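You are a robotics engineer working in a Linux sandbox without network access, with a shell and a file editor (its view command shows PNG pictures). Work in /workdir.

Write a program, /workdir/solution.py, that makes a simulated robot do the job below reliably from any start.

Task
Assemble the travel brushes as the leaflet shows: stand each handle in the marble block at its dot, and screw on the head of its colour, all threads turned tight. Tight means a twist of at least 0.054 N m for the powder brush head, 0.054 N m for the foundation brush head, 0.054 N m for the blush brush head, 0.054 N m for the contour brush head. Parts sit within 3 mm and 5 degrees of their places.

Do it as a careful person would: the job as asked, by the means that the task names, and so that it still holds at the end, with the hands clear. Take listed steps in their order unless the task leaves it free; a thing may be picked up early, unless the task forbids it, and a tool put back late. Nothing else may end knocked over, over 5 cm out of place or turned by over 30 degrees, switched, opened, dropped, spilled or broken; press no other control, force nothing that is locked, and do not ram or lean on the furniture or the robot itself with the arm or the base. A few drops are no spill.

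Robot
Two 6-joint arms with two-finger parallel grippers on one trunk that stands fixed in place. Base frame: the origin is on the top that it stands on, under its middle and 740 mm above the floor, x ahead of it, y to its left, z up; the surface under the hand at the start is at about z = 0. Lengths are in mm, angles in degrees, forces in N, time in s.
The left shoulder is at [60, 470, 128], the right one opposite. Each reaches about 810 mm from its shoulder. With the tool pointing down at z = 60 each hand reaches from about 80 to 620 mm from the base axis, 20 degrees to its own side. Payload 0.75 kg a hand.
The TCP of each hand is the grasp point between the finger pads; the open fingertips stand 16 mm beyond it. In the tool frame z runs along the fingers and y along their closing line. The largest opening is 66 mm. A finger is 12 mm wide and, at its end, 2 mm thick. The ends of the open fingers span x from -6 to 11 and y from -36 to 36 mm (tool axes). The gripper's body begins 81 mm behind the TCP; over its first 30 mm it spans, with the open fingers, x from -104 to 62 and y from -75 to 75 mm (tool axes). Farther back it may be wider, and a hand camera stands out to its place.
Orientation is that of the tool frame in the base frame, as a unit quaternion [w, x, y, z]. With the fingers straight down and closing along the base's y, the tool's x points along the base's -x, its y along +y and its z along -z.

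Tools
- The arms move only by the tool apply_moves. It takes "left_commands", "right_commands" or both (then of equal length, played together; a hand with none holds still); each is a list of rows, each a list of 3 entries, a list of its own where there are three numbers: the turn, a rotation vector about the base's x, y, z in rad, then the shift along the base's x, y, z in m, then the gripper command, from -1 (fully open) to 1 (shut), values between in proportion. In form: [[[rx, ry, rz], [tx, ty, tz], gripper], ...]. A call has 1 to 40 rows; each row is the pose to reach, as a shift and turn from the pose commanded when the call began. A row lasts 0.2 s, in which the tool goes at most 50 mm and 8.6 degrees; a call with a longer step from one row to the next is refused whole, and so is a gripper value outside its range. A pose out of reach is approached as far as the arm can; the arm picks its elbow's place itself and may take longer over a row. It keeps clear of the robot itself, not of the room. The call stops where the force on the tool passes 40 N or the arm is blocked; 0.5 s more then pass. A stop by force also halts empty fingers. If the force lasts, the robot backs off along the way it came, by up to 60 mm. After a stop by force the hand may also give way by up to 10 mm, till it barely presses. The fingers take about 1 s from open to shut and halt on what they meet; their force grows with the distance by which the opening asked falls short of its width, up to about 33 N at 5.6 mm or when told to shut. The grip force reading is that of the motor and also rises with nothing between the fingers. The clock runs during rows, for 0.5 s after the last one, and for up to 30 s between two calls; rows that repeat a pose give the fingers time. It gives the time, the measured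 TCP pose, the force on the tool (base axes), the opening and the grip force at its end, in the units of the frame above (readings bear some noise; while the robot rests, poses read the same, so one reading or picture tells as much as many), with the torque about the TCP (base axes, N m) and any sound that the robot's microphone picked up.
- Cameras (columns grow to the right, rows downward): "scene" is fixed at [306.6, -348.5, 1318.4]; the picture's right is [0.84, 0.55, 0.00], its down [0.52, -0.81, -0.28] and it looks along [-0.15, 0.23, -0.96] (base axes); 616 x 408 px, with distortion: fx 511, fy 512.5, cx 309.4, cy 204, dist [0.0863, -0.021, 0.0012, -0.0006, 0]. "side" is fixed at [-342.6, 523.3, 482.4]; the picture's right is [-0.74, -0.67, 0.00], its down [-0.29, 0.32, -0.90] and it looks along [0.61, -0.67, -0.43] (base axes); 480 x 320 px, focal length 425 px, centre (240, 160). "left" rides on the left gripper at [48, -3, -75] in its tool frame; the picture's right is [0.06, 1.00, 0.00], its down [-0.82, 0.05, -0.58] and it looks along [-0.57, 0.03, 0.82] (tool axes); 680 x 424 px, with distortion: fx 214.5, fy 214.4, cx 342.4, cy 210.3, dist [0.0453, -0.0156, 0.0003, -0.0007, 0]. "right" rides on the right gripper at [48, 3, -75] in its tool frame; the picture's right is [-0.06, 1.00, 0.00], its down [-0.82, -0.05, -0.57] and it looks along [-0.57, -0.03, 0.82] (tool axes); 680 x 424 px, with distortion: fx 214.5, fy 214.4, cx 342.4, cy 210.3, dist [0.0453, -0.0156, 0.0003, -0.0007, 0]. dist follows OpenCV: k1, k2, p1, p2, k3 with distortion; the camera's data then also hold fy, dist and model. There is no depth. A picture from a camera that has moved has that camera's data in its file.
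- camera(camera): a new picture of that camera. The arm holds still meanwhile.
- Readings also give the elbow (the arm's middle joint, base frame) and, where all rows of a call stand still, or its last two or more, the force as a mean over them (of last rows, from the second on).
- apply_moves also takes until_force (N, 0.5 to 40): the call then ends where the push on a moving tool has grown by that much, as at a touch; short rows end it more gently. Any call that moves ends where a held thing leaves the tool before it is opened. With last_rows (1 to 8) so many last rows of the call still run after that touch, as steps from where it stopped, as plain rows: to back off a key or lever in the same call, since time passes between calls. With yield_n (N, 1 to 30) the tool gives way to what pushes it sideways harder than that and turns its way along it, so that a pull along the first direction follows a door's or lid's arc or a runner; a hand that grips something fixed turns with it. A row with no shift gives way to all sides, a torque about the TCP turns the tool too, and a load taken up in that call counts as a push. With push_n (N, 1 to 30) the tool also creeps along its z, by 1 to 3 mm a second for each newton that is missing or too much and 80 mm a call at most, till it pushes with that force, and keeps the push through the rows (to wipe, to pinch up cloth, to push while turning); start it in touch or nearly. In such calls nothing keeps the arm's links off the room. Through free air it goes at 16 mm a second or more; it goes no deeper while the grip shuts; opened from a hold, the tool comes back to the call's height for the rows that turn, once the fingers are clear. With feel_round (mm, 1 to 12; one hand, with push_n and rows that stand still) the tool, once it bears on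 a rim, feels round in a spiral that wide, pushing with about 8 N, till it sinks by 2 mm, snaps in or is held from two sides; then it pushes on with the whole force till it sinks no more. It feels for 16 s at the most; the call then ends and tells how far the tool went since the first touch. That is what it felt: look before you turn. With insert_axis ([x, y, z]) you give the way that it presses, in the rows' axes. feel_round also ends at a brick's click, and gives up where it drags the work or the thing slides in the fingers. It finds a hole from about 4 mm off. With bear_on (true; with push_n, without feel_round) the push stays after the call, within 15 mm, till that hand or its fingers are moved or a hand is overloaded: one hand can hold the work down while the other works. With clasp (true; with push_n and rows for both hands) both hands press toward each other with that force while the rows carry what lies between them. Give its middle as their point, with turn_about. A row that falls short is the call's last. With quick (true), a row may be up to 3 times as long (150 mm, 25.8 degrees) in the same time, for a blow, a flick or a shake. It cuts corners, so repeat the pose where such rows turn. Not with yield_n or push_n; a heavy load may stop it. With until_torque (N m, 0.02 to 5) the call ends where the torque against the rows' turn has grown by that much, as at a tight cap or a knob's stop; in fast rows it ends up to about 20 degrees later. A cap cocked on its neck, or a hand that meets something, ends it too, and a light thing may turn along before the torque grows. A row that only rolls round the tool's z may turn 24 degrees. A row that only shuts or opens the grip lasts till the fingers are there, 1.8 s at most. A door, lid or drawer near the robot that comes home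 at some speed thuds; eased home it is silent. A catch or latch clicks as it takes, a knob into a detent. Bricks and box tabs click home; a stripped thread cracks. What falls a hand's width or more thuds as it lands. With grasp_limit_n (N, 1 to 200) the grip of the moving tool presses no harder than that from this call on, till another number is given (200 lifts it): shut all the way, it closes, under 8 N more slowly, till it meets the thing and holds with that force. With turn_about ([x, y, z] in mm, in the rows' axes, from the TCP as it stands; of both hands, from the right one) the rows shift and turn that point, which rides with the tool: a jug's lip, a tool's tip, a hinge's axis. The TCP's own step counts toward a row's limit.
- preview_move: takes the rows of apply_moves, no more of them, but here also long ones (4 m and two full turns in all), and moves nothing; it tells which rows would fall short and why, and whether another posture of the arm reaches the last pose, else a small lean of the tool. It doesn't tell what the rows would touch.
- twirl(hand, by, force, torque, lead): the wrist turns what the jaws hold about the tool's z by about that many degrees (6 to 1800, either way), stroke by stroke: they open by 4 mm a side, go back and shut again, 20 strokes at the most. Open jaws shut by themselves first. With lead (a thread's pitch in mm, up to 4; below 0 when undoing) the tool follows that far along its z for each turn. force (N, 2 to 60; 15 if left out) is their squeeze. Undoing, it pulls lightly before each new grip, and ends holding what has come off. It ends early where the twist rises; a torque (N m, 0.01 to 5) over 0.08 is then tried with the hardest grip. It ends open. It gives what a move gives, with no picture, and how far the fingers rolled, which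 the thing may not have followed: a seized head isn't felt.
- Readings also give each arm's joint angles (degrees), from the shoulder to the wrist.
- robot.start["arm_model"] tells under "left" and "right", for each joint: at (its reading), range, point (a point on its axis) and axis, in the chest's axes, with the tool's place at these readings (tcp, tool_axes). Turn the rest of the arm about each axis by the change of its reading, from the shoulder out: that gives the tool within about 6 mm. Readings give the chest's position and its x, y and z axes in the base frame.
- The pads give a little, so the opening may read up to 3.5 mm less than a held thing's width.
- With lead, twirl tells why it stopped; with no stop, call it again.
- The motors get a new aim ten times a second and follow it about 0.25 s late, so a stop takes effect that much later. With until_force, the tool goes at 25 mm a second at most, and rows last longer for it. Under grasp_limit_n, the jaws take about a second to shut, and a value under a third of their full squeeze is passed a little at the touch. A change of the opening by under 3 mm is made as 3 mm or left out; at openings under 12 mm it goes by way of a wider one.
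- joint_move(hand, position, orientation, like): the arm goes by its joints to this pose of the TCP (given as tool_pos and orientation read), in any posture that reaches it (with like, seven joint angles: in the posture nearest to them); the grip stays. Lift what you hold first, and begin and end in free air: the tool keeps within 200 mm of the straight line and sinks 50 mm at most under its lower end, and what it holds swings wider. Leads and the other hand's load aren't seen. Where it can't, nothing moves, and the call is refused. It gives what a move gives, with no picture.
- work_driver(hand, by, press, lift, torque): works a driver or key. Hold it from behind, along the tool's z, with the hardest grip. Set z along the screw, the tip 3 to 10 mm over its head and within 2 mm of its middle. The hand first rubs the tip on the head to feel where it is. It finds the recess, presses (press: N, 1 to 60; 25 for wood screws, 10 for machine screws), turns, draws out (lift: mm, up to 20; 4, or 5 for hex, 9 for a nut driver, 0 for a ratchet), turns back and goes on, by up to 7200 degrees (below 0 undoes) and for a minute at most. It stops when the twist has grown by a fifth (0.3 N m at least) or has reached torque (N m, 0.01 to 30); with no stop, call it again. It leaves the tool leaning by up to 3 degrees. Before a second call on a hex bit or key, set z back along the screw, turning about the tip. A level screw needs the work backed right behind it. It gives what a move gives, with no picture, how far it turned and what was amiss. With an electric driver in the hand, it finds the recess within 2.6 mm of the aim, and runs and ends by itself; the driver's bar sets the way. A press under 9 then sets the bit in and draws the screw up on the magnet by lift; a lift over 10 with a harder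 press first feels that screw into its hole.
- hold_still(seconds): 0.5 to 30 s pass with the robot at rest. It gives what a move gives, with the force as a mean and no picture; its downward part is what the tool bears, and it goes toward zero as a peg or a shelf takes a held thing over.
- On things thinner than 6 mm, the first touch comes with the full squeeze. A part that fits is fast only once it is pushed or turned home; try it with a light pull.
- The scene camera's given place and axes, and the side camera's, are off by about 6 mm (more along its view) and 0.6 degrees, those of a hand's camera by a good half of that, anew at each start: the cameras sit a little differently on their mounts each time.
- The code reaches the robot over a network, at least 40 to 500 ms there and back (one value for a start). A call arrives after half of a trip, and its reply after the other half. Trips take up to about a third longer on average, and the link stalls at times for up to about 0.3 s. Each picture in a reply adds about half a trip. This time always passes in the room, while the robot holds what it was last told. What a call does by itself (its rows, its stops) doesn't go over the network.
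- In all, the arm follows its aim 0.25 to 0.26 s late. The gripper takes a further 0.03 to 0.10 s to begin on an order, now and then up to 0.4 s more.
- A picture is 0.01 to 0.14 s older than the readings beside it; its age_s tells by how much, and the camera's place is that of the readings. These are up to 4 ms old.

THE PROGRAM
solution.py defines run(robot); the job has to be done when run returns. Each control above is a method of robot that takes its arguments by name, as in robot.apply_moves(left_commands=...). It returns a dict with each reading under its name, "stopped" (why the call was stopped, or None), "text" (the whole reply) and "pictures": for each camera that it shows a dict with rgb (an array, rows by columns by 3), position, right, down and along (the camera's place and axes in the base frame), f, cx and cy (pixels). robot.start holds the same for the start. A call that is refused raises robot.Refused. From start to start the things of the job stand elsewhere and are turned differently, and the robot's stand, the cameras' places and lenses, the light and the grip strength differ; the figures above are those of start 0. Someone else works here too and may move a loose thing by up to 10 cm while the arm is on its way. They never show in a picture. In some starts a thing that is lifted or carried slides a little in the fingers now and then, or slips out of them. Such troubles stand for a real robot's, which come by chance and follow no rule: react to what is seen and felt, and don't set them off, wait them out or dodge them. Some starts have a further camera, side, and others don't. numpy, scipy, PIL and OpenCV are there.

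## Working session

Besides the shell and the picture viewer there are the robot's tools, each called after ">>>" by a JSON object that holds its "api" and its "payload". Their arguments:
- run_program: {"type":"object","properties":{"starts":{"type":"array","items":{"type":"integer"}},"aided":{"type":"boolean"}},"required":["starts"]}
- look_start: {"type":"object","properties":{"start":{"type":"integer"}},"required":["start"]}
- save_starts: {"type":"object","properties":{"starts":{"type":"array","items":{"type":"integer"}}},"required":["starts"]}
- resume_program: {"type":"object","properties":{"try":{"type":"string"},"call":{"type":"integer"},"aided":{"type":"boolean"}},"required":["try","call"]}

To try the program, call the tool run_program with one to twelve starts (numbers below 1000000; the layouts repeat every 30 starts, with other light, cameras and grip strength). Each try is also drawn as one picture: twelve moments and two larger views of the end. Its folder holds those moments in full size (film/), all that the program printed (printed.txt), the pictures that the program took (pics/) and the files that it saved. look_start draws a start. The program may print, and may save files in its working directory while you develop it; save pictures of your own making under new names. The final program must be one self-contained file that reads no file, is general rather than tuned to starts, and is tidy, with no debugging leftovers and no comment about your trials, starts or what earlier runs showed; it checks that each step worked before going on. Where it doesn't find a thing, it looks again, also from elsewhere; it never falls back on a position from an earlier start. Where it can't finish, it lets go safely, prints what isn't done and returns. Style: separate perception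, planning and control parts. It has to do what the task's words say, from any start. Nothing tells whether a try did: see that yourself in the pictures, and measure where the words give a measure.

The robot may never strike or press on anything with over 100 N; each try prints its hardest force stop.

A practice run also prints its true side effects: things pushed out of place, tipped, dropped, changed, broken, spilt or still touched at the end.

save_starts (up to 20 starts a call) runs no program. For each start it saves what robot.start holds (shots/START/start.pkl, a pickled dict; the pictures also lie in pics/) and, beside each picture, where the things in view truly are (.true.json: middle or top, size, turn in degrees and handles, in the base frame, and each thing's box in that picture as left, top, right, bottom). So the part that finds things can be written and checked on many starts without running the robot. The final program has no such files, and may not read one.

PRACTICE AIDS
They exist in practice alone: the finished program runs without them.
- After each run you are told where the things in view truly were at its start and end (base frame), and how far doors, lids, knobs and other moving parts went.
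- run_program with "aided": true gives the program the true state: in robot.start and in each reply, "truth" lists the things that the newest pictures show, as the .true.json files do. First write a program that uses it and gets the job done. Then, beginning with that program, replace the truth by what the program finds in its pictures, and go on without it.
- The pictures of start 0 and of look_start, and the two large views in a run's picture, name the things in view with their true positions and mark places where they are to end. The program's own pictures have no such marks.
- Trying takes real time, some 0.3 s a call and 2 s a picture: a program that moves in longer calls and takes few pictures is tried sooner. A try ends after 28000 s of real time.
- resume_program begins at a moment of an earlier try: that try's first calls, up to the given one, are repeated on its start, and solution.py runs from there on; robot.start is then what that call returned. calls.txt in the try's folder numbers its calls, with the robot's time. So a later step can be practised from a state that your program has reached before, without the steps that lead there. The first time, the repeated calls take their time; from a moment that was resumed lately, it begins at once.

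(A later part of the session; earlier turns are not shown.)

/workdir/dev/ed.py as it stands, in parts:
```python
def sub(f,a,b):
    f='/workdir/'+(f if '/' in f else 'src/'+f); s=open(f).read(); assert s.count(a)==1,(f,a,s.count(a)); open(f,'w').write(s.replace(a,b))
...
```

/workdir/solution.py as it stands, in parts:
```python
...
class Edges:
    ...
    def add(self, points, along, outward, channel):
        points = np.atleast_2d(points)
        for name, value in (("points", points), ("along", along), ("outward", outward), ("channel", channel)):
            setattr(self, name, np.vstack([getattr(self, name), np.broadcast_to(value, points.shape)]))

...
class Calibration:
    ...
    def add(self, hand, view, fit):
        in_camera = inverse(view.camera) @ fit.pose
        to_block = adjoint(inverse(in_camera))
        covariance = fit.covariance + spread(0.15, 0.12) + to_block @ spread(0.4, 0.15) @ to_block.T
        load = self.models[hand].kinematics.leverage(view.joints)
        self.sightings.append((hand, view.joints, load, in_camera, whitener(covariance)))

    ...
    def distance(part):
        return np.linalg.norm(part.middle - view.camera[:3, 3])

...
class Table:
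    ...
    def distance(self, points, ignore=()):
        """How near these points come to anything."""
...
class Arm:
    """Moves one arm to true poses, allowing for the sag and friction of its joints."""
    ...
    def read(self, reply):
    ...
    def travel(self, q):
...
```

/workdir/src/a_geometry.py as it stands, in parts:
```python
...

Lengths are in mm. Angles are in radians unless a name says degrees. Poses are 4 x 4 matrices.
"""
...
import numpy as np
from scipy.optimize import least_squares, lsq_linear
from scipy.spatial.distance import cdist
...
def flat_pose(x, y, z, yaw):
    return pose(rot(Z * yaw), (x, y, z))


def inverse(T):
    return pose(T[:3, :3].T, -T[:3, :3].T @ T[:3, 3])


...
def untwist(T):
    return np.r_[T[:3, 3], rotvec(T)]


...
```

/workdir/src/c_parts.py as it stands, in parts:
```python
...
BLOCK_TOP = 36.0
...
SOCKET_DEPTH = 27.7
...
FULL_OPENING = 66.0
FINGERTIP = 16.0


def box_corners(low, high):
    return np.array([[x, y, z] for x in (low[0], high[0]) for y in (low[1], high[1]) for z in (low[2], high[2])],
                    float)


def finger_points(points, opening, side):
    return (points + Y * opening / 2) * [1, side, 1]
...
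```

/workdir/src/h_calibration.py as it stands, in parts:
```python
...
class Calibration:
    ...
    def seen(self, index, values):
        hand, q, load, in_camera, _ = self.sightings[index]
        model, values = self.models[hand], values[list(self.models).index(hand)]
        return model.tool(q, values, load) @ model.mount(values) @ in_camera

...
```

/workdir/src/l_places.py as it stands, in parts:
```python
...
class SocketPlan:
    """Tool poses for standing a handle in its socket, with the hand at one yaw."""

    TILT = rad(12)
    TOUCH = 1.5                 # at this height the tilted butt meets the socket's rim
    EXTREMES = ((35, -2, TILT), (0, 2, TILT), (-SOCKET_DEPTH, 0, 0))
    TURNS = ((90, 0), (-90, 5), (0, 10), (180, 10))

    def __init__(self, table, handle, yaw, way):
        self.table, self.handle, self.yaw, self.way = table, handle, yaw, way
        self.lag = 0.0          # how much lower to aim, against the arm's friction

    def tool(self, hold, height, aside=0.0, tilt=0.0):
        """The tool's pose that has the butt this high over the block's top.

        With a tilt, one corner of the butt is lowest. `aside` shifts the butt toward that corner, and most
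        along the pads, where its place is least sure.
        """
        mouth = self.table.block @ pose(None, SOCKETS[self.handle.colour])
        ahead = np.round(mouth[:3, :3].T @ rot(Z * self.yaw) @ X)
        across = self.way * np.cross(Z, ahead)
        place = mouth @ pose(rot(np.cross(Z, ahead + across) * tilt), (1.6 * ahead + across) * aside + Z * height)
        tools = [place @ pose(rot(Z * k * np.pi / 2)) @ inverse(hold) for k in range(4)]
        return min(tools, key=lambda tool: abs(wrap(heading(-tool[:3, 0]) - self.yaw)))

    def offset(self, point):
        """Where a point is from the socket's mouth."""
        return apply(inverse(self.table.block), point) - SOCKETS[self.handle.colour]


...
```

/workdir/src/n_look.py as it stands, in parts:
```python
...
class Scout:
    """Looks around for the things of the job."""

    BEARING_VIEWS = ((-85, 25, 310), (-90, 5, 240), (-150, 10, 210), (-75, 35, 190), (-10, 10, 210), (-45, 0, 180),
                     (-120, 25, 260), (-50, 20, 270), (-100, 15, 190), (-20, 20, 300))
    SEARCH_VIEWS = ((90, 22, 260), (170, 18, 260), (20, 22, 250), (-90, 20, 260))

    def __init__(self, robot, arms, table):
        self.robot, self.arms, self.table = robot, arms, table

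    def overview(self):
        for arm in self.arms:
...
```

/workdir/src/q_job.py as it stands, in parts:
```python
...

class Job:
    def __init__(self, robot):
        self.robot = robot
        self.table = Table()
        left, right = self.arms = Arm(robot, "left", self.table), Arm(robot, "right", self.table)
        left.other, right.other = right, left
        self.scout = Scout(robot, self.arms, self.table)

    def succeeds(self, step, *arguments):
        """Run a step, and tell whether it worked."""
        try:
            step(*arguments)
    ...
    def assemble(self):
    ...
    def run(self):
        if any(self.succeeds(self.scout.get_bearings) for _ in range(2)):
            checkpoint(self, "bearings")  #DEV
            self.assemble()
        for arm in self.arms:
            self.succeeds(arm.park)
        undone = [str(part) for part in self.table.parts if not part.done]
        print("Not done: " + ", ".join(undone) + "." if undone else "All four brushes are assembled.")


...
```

```bash
cd /workdir && sed -n 1,59p src/f_parts.py; cat src/f_zblock.py src/g_table.py src/h_calibration.py; cat dev/build.py
```

```text
# ======================================================================================
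# Perception: handles and heads
# ======================================================================================

ANY_CHANGE = np.zeros(3)
PAINT_EDGE = {"pink": np.array([-0.55, 1, 0]), "teal": np.array([1, -0.55, 0]), "black": GREY,
              "purple": np.array([0, 1, -0.55])}


class Outline:
    """The outline of a convex body from an eye, as evenly spaced points."""

    def __init__(self, body, eye, spacing):
        self.eye = eye
        self.frame = turn_onto(unit(body.mean(0) - eye), Z)
        self.distance = np.linalg.norm(body.mean(0) - eye)
        corners = body[cv2.convexHull(self.flatten(body), returnPoints=False).ravel()]
        self.polygon = self.flatten(corners)
        sides = np.roll(corners, -1, 0) - corners
        lengths = np.linalg.norm(np.roll(self.polygon, -1, 0) - self.polygon, axis=1)
        starts = np.cumsum(lengths) - lengths
        marks = np.arange(spacing / 2, lengths.sum(), spacing)
        side = np.searchsorted(starts, marks) - 1
        self.points = corners[side] + sides[side] * ((marks - starts[side]) / lengths[side])[:, None]
        self.along = unit(sides[side])
        self.outward = unit(np.cross(self.along, self.points - eye))

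    def flatten(self, points):
        local = (points - self.eye) @ self.frame.T
        return (self.distance * local[:, :2] / np.maximum(local[:, 2:], 1.0)).astype(np.float32)

    def depth_inside(self, points):
        """How many mm within the outline these points appear."""
        flat, sides = self.flatten(points), unit(np.roll(self.polygon, -1, 0) - self.polygon)
        offsets = flat[:, None] - self.polygon
        return (sides[:, 0] * offsets[..., 1] - sides[:, 1] * offsets[..., 0]).min(1)

    def add_to(self, edges, chosen, channel, sign=1):
        edges.add(self.points[chosen], self.along[chosen], sign * self.outward[chosen], channel)


def stack_edges(edges, lower, upper, joint, lower_channel, upper_channel, rest=()):
    """The outline of one body on another, and the border between them at the height `joint`."""
    def clear(outline, others):
        return np.all([other.depth_inside(outline.points) < -0.3 for other in others] or [True], axis=0)

    lower.add_to(edges, clear(lower, [upper, *rest]), lower_channel)
    upper.add_to(edges, clear(upper, [lower, *rest]), upper_channel)
    front, back, sign = (upper, lower, -1) if upper.eye[2] > joint else (lower, upper, 1)
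    border = (back.depth_inside(front.points) > 0.3) & (np.abs(front.points[:, 2] - joint) < 0.5)
    front.add_to(edges, border & clear(front, rest), ANY_CHANGE, sign)


def add_near_rim(edges, eye, radius, height):
    """The near rim of a round top face, if the eye looks down on it."""
    if unit(eye - Z * height)[2] > 0.4:
        rim = ring(1.0, int(4 * radius))
        rim = rim[rim @ unit(eye * [1, 1, 0]) > 0.45]
        edges.add(rim * radius + Z * height, np.cross(Z, rim), rim, ANY_CHANGE)
# ======================================================================================
# Perception: the marble block
# ======================================================================================


class BlockMarks:
    """The edges and paints of the block and of the parts fitted in it, for an eye in the block's frame."""

    def __init__(self, eye, fitted):
        self.outlines = {part: [Outline(body + part.seat, eye, 6.0) for body in part.bodies] for part in fitted}
        self.paints = [(colour, socket + DOT_OFFSET + np.vstack([ring(1.5, 4), ring(3.5, 8)]))
                       for colour, socket in SOCKETS.items()]
        self.paints = [(colour, points) for colour, points in self.paints if self.clear(points).mean() > 0.7]
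        edges = self.bare_edges({part.colour for part in fitted})
        self.edges = edges.only(self.clear(edges.points))
        for part in fitted:
            if isinstance(part, Handle):
                self.add_handle(part, eye)

    @staticmethod
    def bare_edges(filled):
        edges = Edges()
        for colour, socket in SOCKETS.items():
            for n in (X, Y, -X, -Y) if colour not in filled else ():
                side = np.cross(Z, n)
                edges.line(socket + (n - side) * SOCKET_HALF, socket + (n + side) * SOCKET_HALF, 5, n, GREY, 0.15)
            rim = ring(1.0, 14)
            edges.add(socket + DOT_OFFSET + rim * DOT_RADIUS, np.cross(Z, rim), rim, ABSORBS[colour])
        length, width = BLOCK_HALF
        for s in (1, -1):
            edges.line(np.array([-length, s * width, 0]), np.array([length, s * width, 0]), 24, -s * Y, Z, 0.03)
            edges.line(np.array([s * length, -width, 0]), np.array([s * length, width, 0]), 8, -s * X, Z, 0.08)
        return edges

    def clear(self, points, beside=None):
        """Which of these points no fitted part covers."""
        outlines = [outline for part in self.outlines if part is not beside for outline in self.outlines[part]]
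        return np.all([outline.depth_inside(points) < -2.5 for outline in outlines] + [np.ones(len(points))], axis=0)

    def add_handle(self, handle, eye):
        body = Outline(handle.bodies[0] + handle.seat, eye, 3.0)
        flanks = (np.abs(body.along[:, 2]) > 0.9) & (body.points[:, 2] > 2) & self.clear(body.points, handle)
        body.add_to(self.edges, flanks, PAINT_EDGE[handle.colour])
        face = facing_spots(eye - handle.seat, handle.radius, SOCKET_DEPTH, SOCKET_DEPTH + 22) + handle.seat
        if self.clear(face, handle).mean() > 0.7:
            self.paints.append((handle.colour, face))


def fit_block(view, guess, covariance, reaches, fitted=(), hidden=None):
    marks = BlockMarks(apply(inverse(guess), view.camera[:3, 3]), fitted)
    fit = fit_edges(view, lambda eye: marks.edges, guess, covariance, reaches, hidden)
    paints = [(colour, view.paint_at(apply(fit.pose, points), hidden)) for colour, points in marks.paints]
    agreement = sum(1 if paint == colour else -1 for colour, paint in paints if paint is not None)
    much = fit.matched >= 45 and fit.share > 0.55 and agreement > 0
    little_but_clear = fit.matched >= 28 and fit.share > 0.78 and agreement >= 0
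    return fit if much or little_but_clear else None


def darkening(plan, width):
    """For each colour channel, how much darker spots up to this many cells wide are than their ground."""
    level = np.log(plan + 0.01) / 2.2
    kernel = cv2.getStructuringElement(cv2.MORPH_ELLIPSE, (width, width))
    return cv2.morphologyEx(cv2.GaussianBlur(level, (0, 0), 0.7), cv2.MORPH_CLOSE, kernel) - level


def colour_evidence(dark):
    """Maps from 0 to 1 of how much a darkening looks like each colour."""
    r, g, b = np.moveaxis(dark, -1, 0)
    raw = {"pink": np.minimum(g - r, 2 * (g - b)) / 0.3, "teal": (r - np.maximum(g, b)) / 0.3,
           "black": dark.min(-1) / 0.8, "purple": np.minimum(g - b, 2 * (g - r)) / 0.3}
    return {colour: np.tanh(np.maximum(value, 0)) for colour, value in raw.items()}


def search_block(view, fitted=(), hidden=None, cell=2.0):
    """Find the block anywhere on the table by its pattern of dots and sockets."""
    xs, ys = np.arange(20, 480, cell), np.arange(-340, 380, cell)
    plan, valid = view.plan_view(xs, ys, BLOCK_TOP)
    dark = cv2.GaussianBlur(darkening(plan, 13), (0, 0), 1.5)
    dots = colour_evidence(dark)
    holes = np.tanh(cv2.GaussianBlur(dark.min(-1), (0, 0), 1.5) / 0.5)
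    places = np.array([SOCKETS[c] + DOT_OFFSET for c in COLOURS] + [SOCKETS[c] for c in COLOURS])
    pad = 64
    maps = [np.pad(m * valid, pad) for m in [dots[c] for c in COLOURS] + [holes] * 4]
    blurred = [cv2.GaussianBlur(cv2.dilate(m, np.ones((3, 3))), (0, 0), 1) for m in maps]
    candidates = []
    for yaw in rad(np.arange(0, 360, 3)):
        for scale in (0.92, 0.96, 1.0, 1.04, 1.08):
            cells = np.round(places @ rot(Z * yaw).T * scale / cell).astype(int)[:, :2] + pad
            score = sum(m[j:j + len(ys), i:i + len(xs)] for m, (i, j) in zip(blurred, cells))
            row, column = np.unravel_index(score.argmax(), score.shape)
            candidates.append((score[row, column], yaw, cells + (column, row), (xs[column], ys[row])))
    candidates.sort(key=lambda candidate: -candidate[0])
    tried = []
    for _, yaw, cells, middle in candidates:
        if len(tried) == 4:
            break
        if any(abs(wrap(yaw - other)) < rad(10) for other in tried):
            continue
        tried.append(yaw)
        guess = flat_pose(*middle, BLOCK_TOP, yaw)
        spots = [(place, peak_near(m, i, j)) for place, m, (i, j) in zip(places, maps, cells)]
        spots = [(place, np.r_[(xs[0], ys[0]) + (spot - pad) * cell, BLOCK_TOP]) for place, spot in spots
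                 if spot is not None]
        if len(spots) < 3:
            continue
        model, seen = (np.array(column) for column in zip(*spots))
        result = least_squares(
            lambda x: np.r_[(view.project(apply(guess @ twist(x), model)) - view.project(seen)).ravel(),
                            x * [0.05, 0.05, 0.1, 25, 25, 1]], np.zeros(6), loss="soft_l1")
        fit = fit_block(view, guess @ twist(result.x), spread(20.0, 8.0), (8, 5, 3, 2, 2), fitted, hidden)
        if fit and fit.matched >= 70:
            return fit
    return None


def peak_near(evidence, column, row, radius=3):
    window = evidence[row - radius:row + radius + 1, column - radius:column + radius + 1]
    if window.size == 0 or window.max() < 0.3:
        return None
    weights = np.maximum(window - 0.7 * window.max(), 0)
    steps = np.arange(-radius, radius + 1)
    return np.array([column + weights.sum(0) @ steps / weights.sum(), row + weights.sum(1) @ steps / weights.sum()])


def marble_colour(view, block):
    """The tint of the block's top, which is taken for white."""
    spots = np.array([[x + dx, y, 0] for x in (-62, 0, 62) for dx in range(-15, 16, 3) for y in range(-26, 27, 3)])
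    pixels = view.project(apply(block, spots))
    light = sample(view.light, pixels)[view.shows(pixels)] + 1e-3
    light = light[light.max(1) < 0.9]
    return np.median(light / light[:, 1:2], axis=0) if len(light) else np.ones(3)
# ======================================================================================
# Perception: the leaflet, and free room on the table
# ======================================================================================

GRID_CELL = 5.0
GRID_X, GRID_Y = np.arange(20, 420, GRID_CELL), np.arange(-240, 280, GRID_CELL)


def find_leaflet(views):
    """The leaflet's pose, from the step between the wood and its white lower border."""
    foot = np.linspace(-0.95, 0.95, 14)[:, None] * LEAFLET_HALF * Y
    sides = np.array([s * LEAFLET_HALF * Y + share * LEAFLET_RISE for s in (-1, 1) for share in (0.1, 0.25, 0.4)])
    inward = np.vstack([np.tile(unit(LEAFLET_RISE), (len(foot), 1)), -np.sign(sides) * Y])
    border = np.vstack([foot, sides])
    paleness = [np.log(view.light[..., 2] + 0.02) - 0.6 * np.log(view.light[..., 0] + 0.02) for view in views]

    def score(feet, yaw, width):
        total, count = 0.0, 4.0
        for view, pale in zip(views, paleness):
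            inside, outside = (view.project(feet + (border + s * width * inward) @ rot(Z * yaw).T) for s in (1, -1))
            seen = view.shows(inside) & view.shows(outside)
            total = total + (np.clip(sample(pale, inside) - sample(pale, outside), -0.5, 0.5) * seen).sum(1)
            count = count + seen.sum(1)
        return total / count

    best = np.array([430.0, -30.0, 0.0])
    for spans, count, width in (((150, 260, rad(30)), 21, 16.0), ((20, 40, rad(4)), 11, 8.0)):
        xs, ys, yaws = (middle + np.linspace(-span, span, count) for middle, span in zip(best, spans))
        feet = np.stack([*np.meshgrid(xs, ys), np.zeros((count, count))], -1).reshape(-1, 1, 3)
        scores = np.array([score(feet, yaw, width) for yaw in yaws])
        turn, place = np.unravel_index(scores.argmax(), scores.shape)
        best = np.r_[feet[place, 0, :2], yaws[turn]]
    note("leaflet", best, scores.max())  #DEV
    return flat_pose(*best[:2], 0.0, best[2]) if scores.max() > 0.12 else None


def bare_wood(view):
    """Which cells of the grid between the arms this picture shows as bare wood."""
    plan, valid = view.plan_view(GRID_X, GRID_Y, 0.0)
    if valid.mean() < 0.15:
        return np.zeros_like(valid)
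    level = np.log(plan + 0.01) / 2.2
    tones = np.dstack([level[..., 0] - level[..., 1], level[..., 2] - level[..., 1], level[..., 1]])
    warm = valid & (tones[..., 1] <= np.median(tones[valid][:, 1]))
    wood = np.tile(np.median(tones[warm], axis=0), (*valid.shape, 1))
    wood[..., 0] = np.minimum(wood[..., 0], -level[..., 1])         # in bright light, red is at its limit
    return valid & (np.abs(tones - wood) < [0.07, 0.11, 0.6]).all(-1)


def bare_spots(views):
    """Places between the arms, each with the radius of the bare wood around it."""
    bare = np.pad(np.any([bare_wood(view) for view in views], axis=0), 1).astype(np.uint8)
    radii = cv2.distanceTransform(bare, cv2.DIST_L2, 5)[1:-1, 1:-1] * GRID_CELL
    return np.stack([*np.meshgrid(GRID_X, GRID_Y), np.zeros_like(radii)], -1).reshape(-1, 3), radii.ravel()
# ======================================================================================
# Perception: where the hands truly are
# ======================================================================================


def adjoint(T):
    """Takes a twist in the frame T to the frame that T is given in."""
    R, p = T[:3, :3], T[:3, 3]
    return np.block([[R, np.cross(p, R.T).T], [np.zeros((3, 3)), R]])


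def whitener(covariance):
    return np.linalg.inv(np.linalg.cholesky(covariance))


class ArmModel:
    """Corrects an arm's readings by joint offsets, sag under its weight, and the camera's seat."""

    DOUBT = np.r_[rad([1.5, 1.2, 1.5, 3.5, 3.5, 5.0]), rad([0.06, 0.08, 0.4])]

    def __init__(self, kinematics):
        self.kinematics = kinematics
        self.values = np.zeros(15)
        self.seat = None
        self.seat_whitener = None

    def set_seat(self, finger_fit, camera):
        self.seat = inverse(finger_fit.pose) @ camera
        self.seat_whitener = whitener(finger_fit.covariance + spread(0.3, 0.1))

    def correction(self, q, values=None, load=None):
        values = self.values if values is None else values
        load = self.kinematics.leverage(q) if load is None else load
        return values[:6] + load * [0, values[6], values[7], 0, values[8], 0]

    def tool(self, q, values=None, load=None):
        return self.kinematics.forward(q + self.correction(q, values, load))

    def mount(self, values=None):
        return twist((self.values if values is None else values)[9:]) @ self.seat

    def solve(self, goal, seed):
        """The joint readings at which the tool is truly at the goal, or None."""
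        true = self.kinematics.solve(goal, seed + self.correction(seed))
        return None if true is None else true - self.correction(true - self.values[:6])

    def prior_misfit(self, values):
        return np.r_[values[:9] / self.DOUBT, self.seat_whitener @ values[9:]]


class Calibration:
    """Fits both arm models to sightings of the block, which lies flat on the table."""

    def __init__(self, models):
        self.models = models
        self.sightings = []
        self.moves = []
        self.block = None

    def add(self, hand, view, fit):
        in_camera = inverse(view.camera) @ fit.pose
        to_block = adjoint(inverse(in_camera))
        covariance = fit.covariance + spread(0.15, 0.12) + to_block @ spread(0.4, 0.15) @ to_block.T
        load = self.models[hand].kinematics.leverage(view.joints)
        self.sightings.append((hand, view.joints, load, in_camera, whitener(covariance)))

    def seen(self, index, values):
        hand, q, load, in_camera, _ = self.sightings[index]
        model, values = self.models[hand], values[list(self.models).index(hand)]
        return model.tool(q, values, load) @ model.mount(values) @ in_camera

    def fit(self, moves):
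        """Fit the models, given the sightings before which the block was moved."""
        def misfit(x):
            values, places = x[:30].reshape(2, 15), x[30:].reshape(-1, 3)
            parts = [model.prior_misfit(own) for model, own in zip(self.models.values(), values)]
            for index, sighting in enumerate(self.sightings):
                x, y, yaw = places[sum(index >= move for move in moves)]
                parts.append(sighting[-1] @ untwist(inverse(self.seen(index, values)) @ flat_pose(x, y, BLOCK_TOP, yaw)))
            return np.concatenate(parts)

        values = [model.values for model in self.models.values()]
        firsts = [self.seen(index, values) for index in [0, *moves]]
        start = np.concatenate(values + [[*T[:2, 3], heading(T[:3, 0])] for T in firsts])
        result = least_squares(misfit, start, x_scale="jac", loss="soft_l1", f_scale=2.0, max_nfev=25, ftol=1e-4)
        result.moves = moves
        return result

    def refit(self):
        best = self.fit(self.moves)
        if best.cost > 15 + 5 * len(self.sightings):
            splits = [self.fit(sorted([*self.moves, index])) for index in range(1, len(self.sightings))
                      if index not in self.moves]
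            note("splits", best.cost, [round(r.cost) for r in splits])  #DEV
            best = min([best, *splits], key=lambda result: result.cost + 25 * len(result.moves))
        for model, values in zip(self.models.values(), best.x[:30].reshape(2, 15)):
            model.values = values
        self.moves, self.block = best.moves, flat_pose(*best.x[-3:-1], BLOCK_TOP, best.x[-1])
        note("calibration", best.cost, best.moves, [np.r_[np.degrees(m.values[:9]), m.values[9:12]] for m in self.models.values()], best.x[30:],  #DEV
             np.sqrt((best.fun[30:].reshape(-1, 6) ** 2).mean(1)))  #DEV
import glob,sys,re
def source(extra=(),final=False):
    parts=[open(f).read() for f in sorted(glob.glob('/workdir/src/*.py'))+list(extra)]
    if final: parts=[''.join(l for l in p.splitlines(True) if not l.rstrip().endswith('#DEV')) for p in parts]
    return '\n\n'.join(p.strip('\n')+'\n' for p in parts if p.strip())
def load():
    g={}
    for f in sorted(glob.glob('/workdir/src/*.py')): exec(compile(open(f).read(),f,'exec'),g)
    g['note']=lambda *a,level=1: print(*a) if level<=g.get('LEVEL',1) else None
    import pickle,cv2
    def load_view(run,n):
        d=pickle.load(open(f'/workdir/runs/{run}/v{n:03d}.pkl','rb')); rgb=cv2.imdecode(d['png'],1)
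        v=g['View'](dict(rgb=rgb,f=d['focal'][0],fy=d['focal'][1],cx=d['centre'][0],cy=d['centre'][1],dist=d['lens'],right=d['camera'][:3,0],down=d['camera'][:3,1],along=d['camera'][:3,2],position=d['camera'][:3,3]))
        v.tool=d['tool']; v.joints=d['joints']; v.opening=d['opening']; v.bgr=rgb[...,::-1].copy(); v.hand=d['hand']; v.number=n; v.white=d.get('white',v.white); v.d=d
        v.hidden=v.outline_mask(g['finger_hulls'](v.tool,v.opening)); return v
    g['load_view']=load_view
    return g
if __name__=='__main__':
    import base64,zlib
    a=sys.argv[1:]; s=source([x for x in a if x.endswith('.py')],'final' in a)
    for x in a:
        if x.endswith('.pkl'): s+='\nSAVED=%r\n'%base64.b64encode(zlib.compress(open(x,'rb').read()))
    open('/workdir/solution.py','w').write(s)
```

```bash
cd /workdir && python3 dev/build.py final && awk 'length>120{print FILENAME": "FNR": "length": "$0}' solution.py; grep -n "DEV\|note(" solution.py; python3 - <<'E'
import ast,re,collections
s=open('solution.py').read(); t=ast.parse(s)
words=collections.Counter(re.findall(r'[A-Za-z_][A-Za-z_0-9]*',s))
names=set()
for n in ast.walk(t):
    if isinstance(n,(ast.FunctionDef,ast.ClassDef)): names.add(n.name)
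    elif isinstance(n,ast.Name) and isinstance(n.ctx,ast.Store): names.add(n.id)
    elif isinstance(n,ast.Attribute) and isinstance(n.ctx,ast.Store): names.add(n.attr)
    elif isinstance(n,ast.alias): names.add(n.asname or n.name)
    elif isinstance(n,ast.arg): names.add(n.arg)
loads=collections.Counter([n.id for n in ast.walk(t) if isinstance(n,ast.Name) and isinstance(n.ctx,ast.Load)]+[n.attr for n in ast.walk(t) if isinstance(n,ast.Attribute) and isinstance(n.ctx,ast.Load)])
print('unused',sorted(n for n in names if loads[n]==0))
for f in ast.walk(t):
    if isinstance(f,ast.FunctionDef):
        L={n.id for n in ast.walk(f) if isinstance(n,ast.Name) and isinstance(n.ctx,ast.Load)}
        S={n.id for n in ast.walk(f) if isinstance(n,ast.Name) and isinstance(n.ctx,ast.Store)}|{a.arg for a in f.args.args}
        u=S-L-{'self','_'}
        if u: print(f.name,u)
print(len(s.splitlines()))
E
python3 -m pyflakes solution.py 2>&1 | head; grep -n "^# [A-Z]" solution.py
```

```text
solution.py: 941: 121:                 parts.append(sighting[-1] @ untwist(inverse(self.seen(index, values)) @ flat_pose(x, y, BLOCK_TOP, yaw)))
unused ['FINGERTIP', '_', '__init__', '__str__', 'box_corners', 'lsq_linear']
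2503
python3.13: No module named pyflakes
25:# Geometry
109:# The things of the job, and the hand
117:# The block's frame lies in the middle of its top face, x along the sockets.
126:# The leaflet's frame lies in the middle of its lower edge, x toward its back.
130:# A part's frame lies in the middle of its foot, z along its axis.
144:# A finger's outline in the tool frame, with y counted from its pad.
253:# Perception: pictures, and fitting a shape's edges to them
475:# Perception: handles and heads
676:# Perception: the marble block
809:# Perception: the leaflet, and free room on the table
864:# Perception: where the hands truly are
963:# Perception: following things from picture to picture
1062:# Planning: the arm's kinematics
1130:# Planning: what stands where, and clear ways between
1336:# Planning: grips
1466:# Planning: putting parts in their places
1579:# Control: one arm
1809:# Control: looking
2007:# Control: taking and putting down
2109:# Control: standing a handle, and screwing on a head
2349:# Control: the job
```

```bash
cd /workdir && python3 - <<'E'
import sys; sys.path.insert(0,'dev')
from ed import *
sub('a_geometry.py','import least_squares, lsq_linear','import least_squares')
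sub('a_geometry.py','Angles are in radians unless a name says degrees.','Angles are in radians, but for a few tables that say otherwise.')
sub('c_parts.py','FINGERTIP = 16.0\n','')
sub('c_parts.py','''def box_corners(low, high):
    return np.array([[x, y, z] for x in (low[0], high[0]) for y in (low[1], high[1]) for z in (low[2], high[2])],
                    float)


''','')
sub('h_calibration.py','''                parts.append(sighting[-1] @ untwist(inverse(self.seen(index, values)) @ flat_pose(x, y, BLOCK_TOP, yaw)))
''','''                block = flat_pose(x, y, BLOCK_TOP, yaw)
                parts.append(sighting[-1] @ untwist(inverse(self.seen(index, values)) @ block))
''')
sub('n_look.py','''    BEARING_VIEWS =''','''    # The hand's yaw and pitch in degrees, and its camera's distance.
    BEARING_VIEWS =''')
sub('l_places.py','''    TURNS = ((90, 0), (-90, 5), (0, 10), (180, 10))
''','''    TURNS = ((90, 0), (-90, 5), (0, 10), (180, 10))     # the hand's yaw to the block in degrees, and its cost
''')
sub('l_places.py','''    EXTREMES = ((35, -2, TILT), (0, 2, TILT), (-SOCKET_DEPTH, 0, 0))
''','''    EXTREMES = ((35, -2, TILT), (0, 2, TILT), (-SOCKET_DEPTH, 0, 0))    # the poses that have to be clear
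''')
sub('q_job.py','''            self.assemble()
        for arm in self.arms:''','''            self.assemble()
        self.succeeds(self.free_hands)
        for arm in self.arms:''')
sub('q_job.py','''class Job:
''','''class Job:
    """Fits the parts in the leaflet's order, checks each, and tries again after trouble."""

''')
E
python3 dev/build.py final && awk 'length>120' solution.py; head -5 solution.py; python3 -c "import ast;ast.parse(open('solution.py').read())"; cd dev && timeout 500 python3 t_fake.py 10 17 2>&1 | grep sim; cd ..; python3 dev/build.py final; grep -c DEV solution.py; tail -5 solution.py; cp solution.py old/final_037.py
```

```text
"""Assemble the travel brushes: stand each handle in its socket, then screw its head on.

Lengths are in mm. Angles are in radians, but for a few tables that say otherwise. Poses are 4 x 4 matrices.
"""
from contextlib import suppress
10 sim 629 cpu 9 True r90 r90 r90 r90 r90 r90 r90 r90
17 sim 772 cpu 14 True r90 r90 l-90 l90 r90 r90 l-90 l90
0
        print("Not done: " + ", ".join(undone) + "." if undone else "All four brushes are assembled.")


def run(robot):
    Job(robot).run()
```

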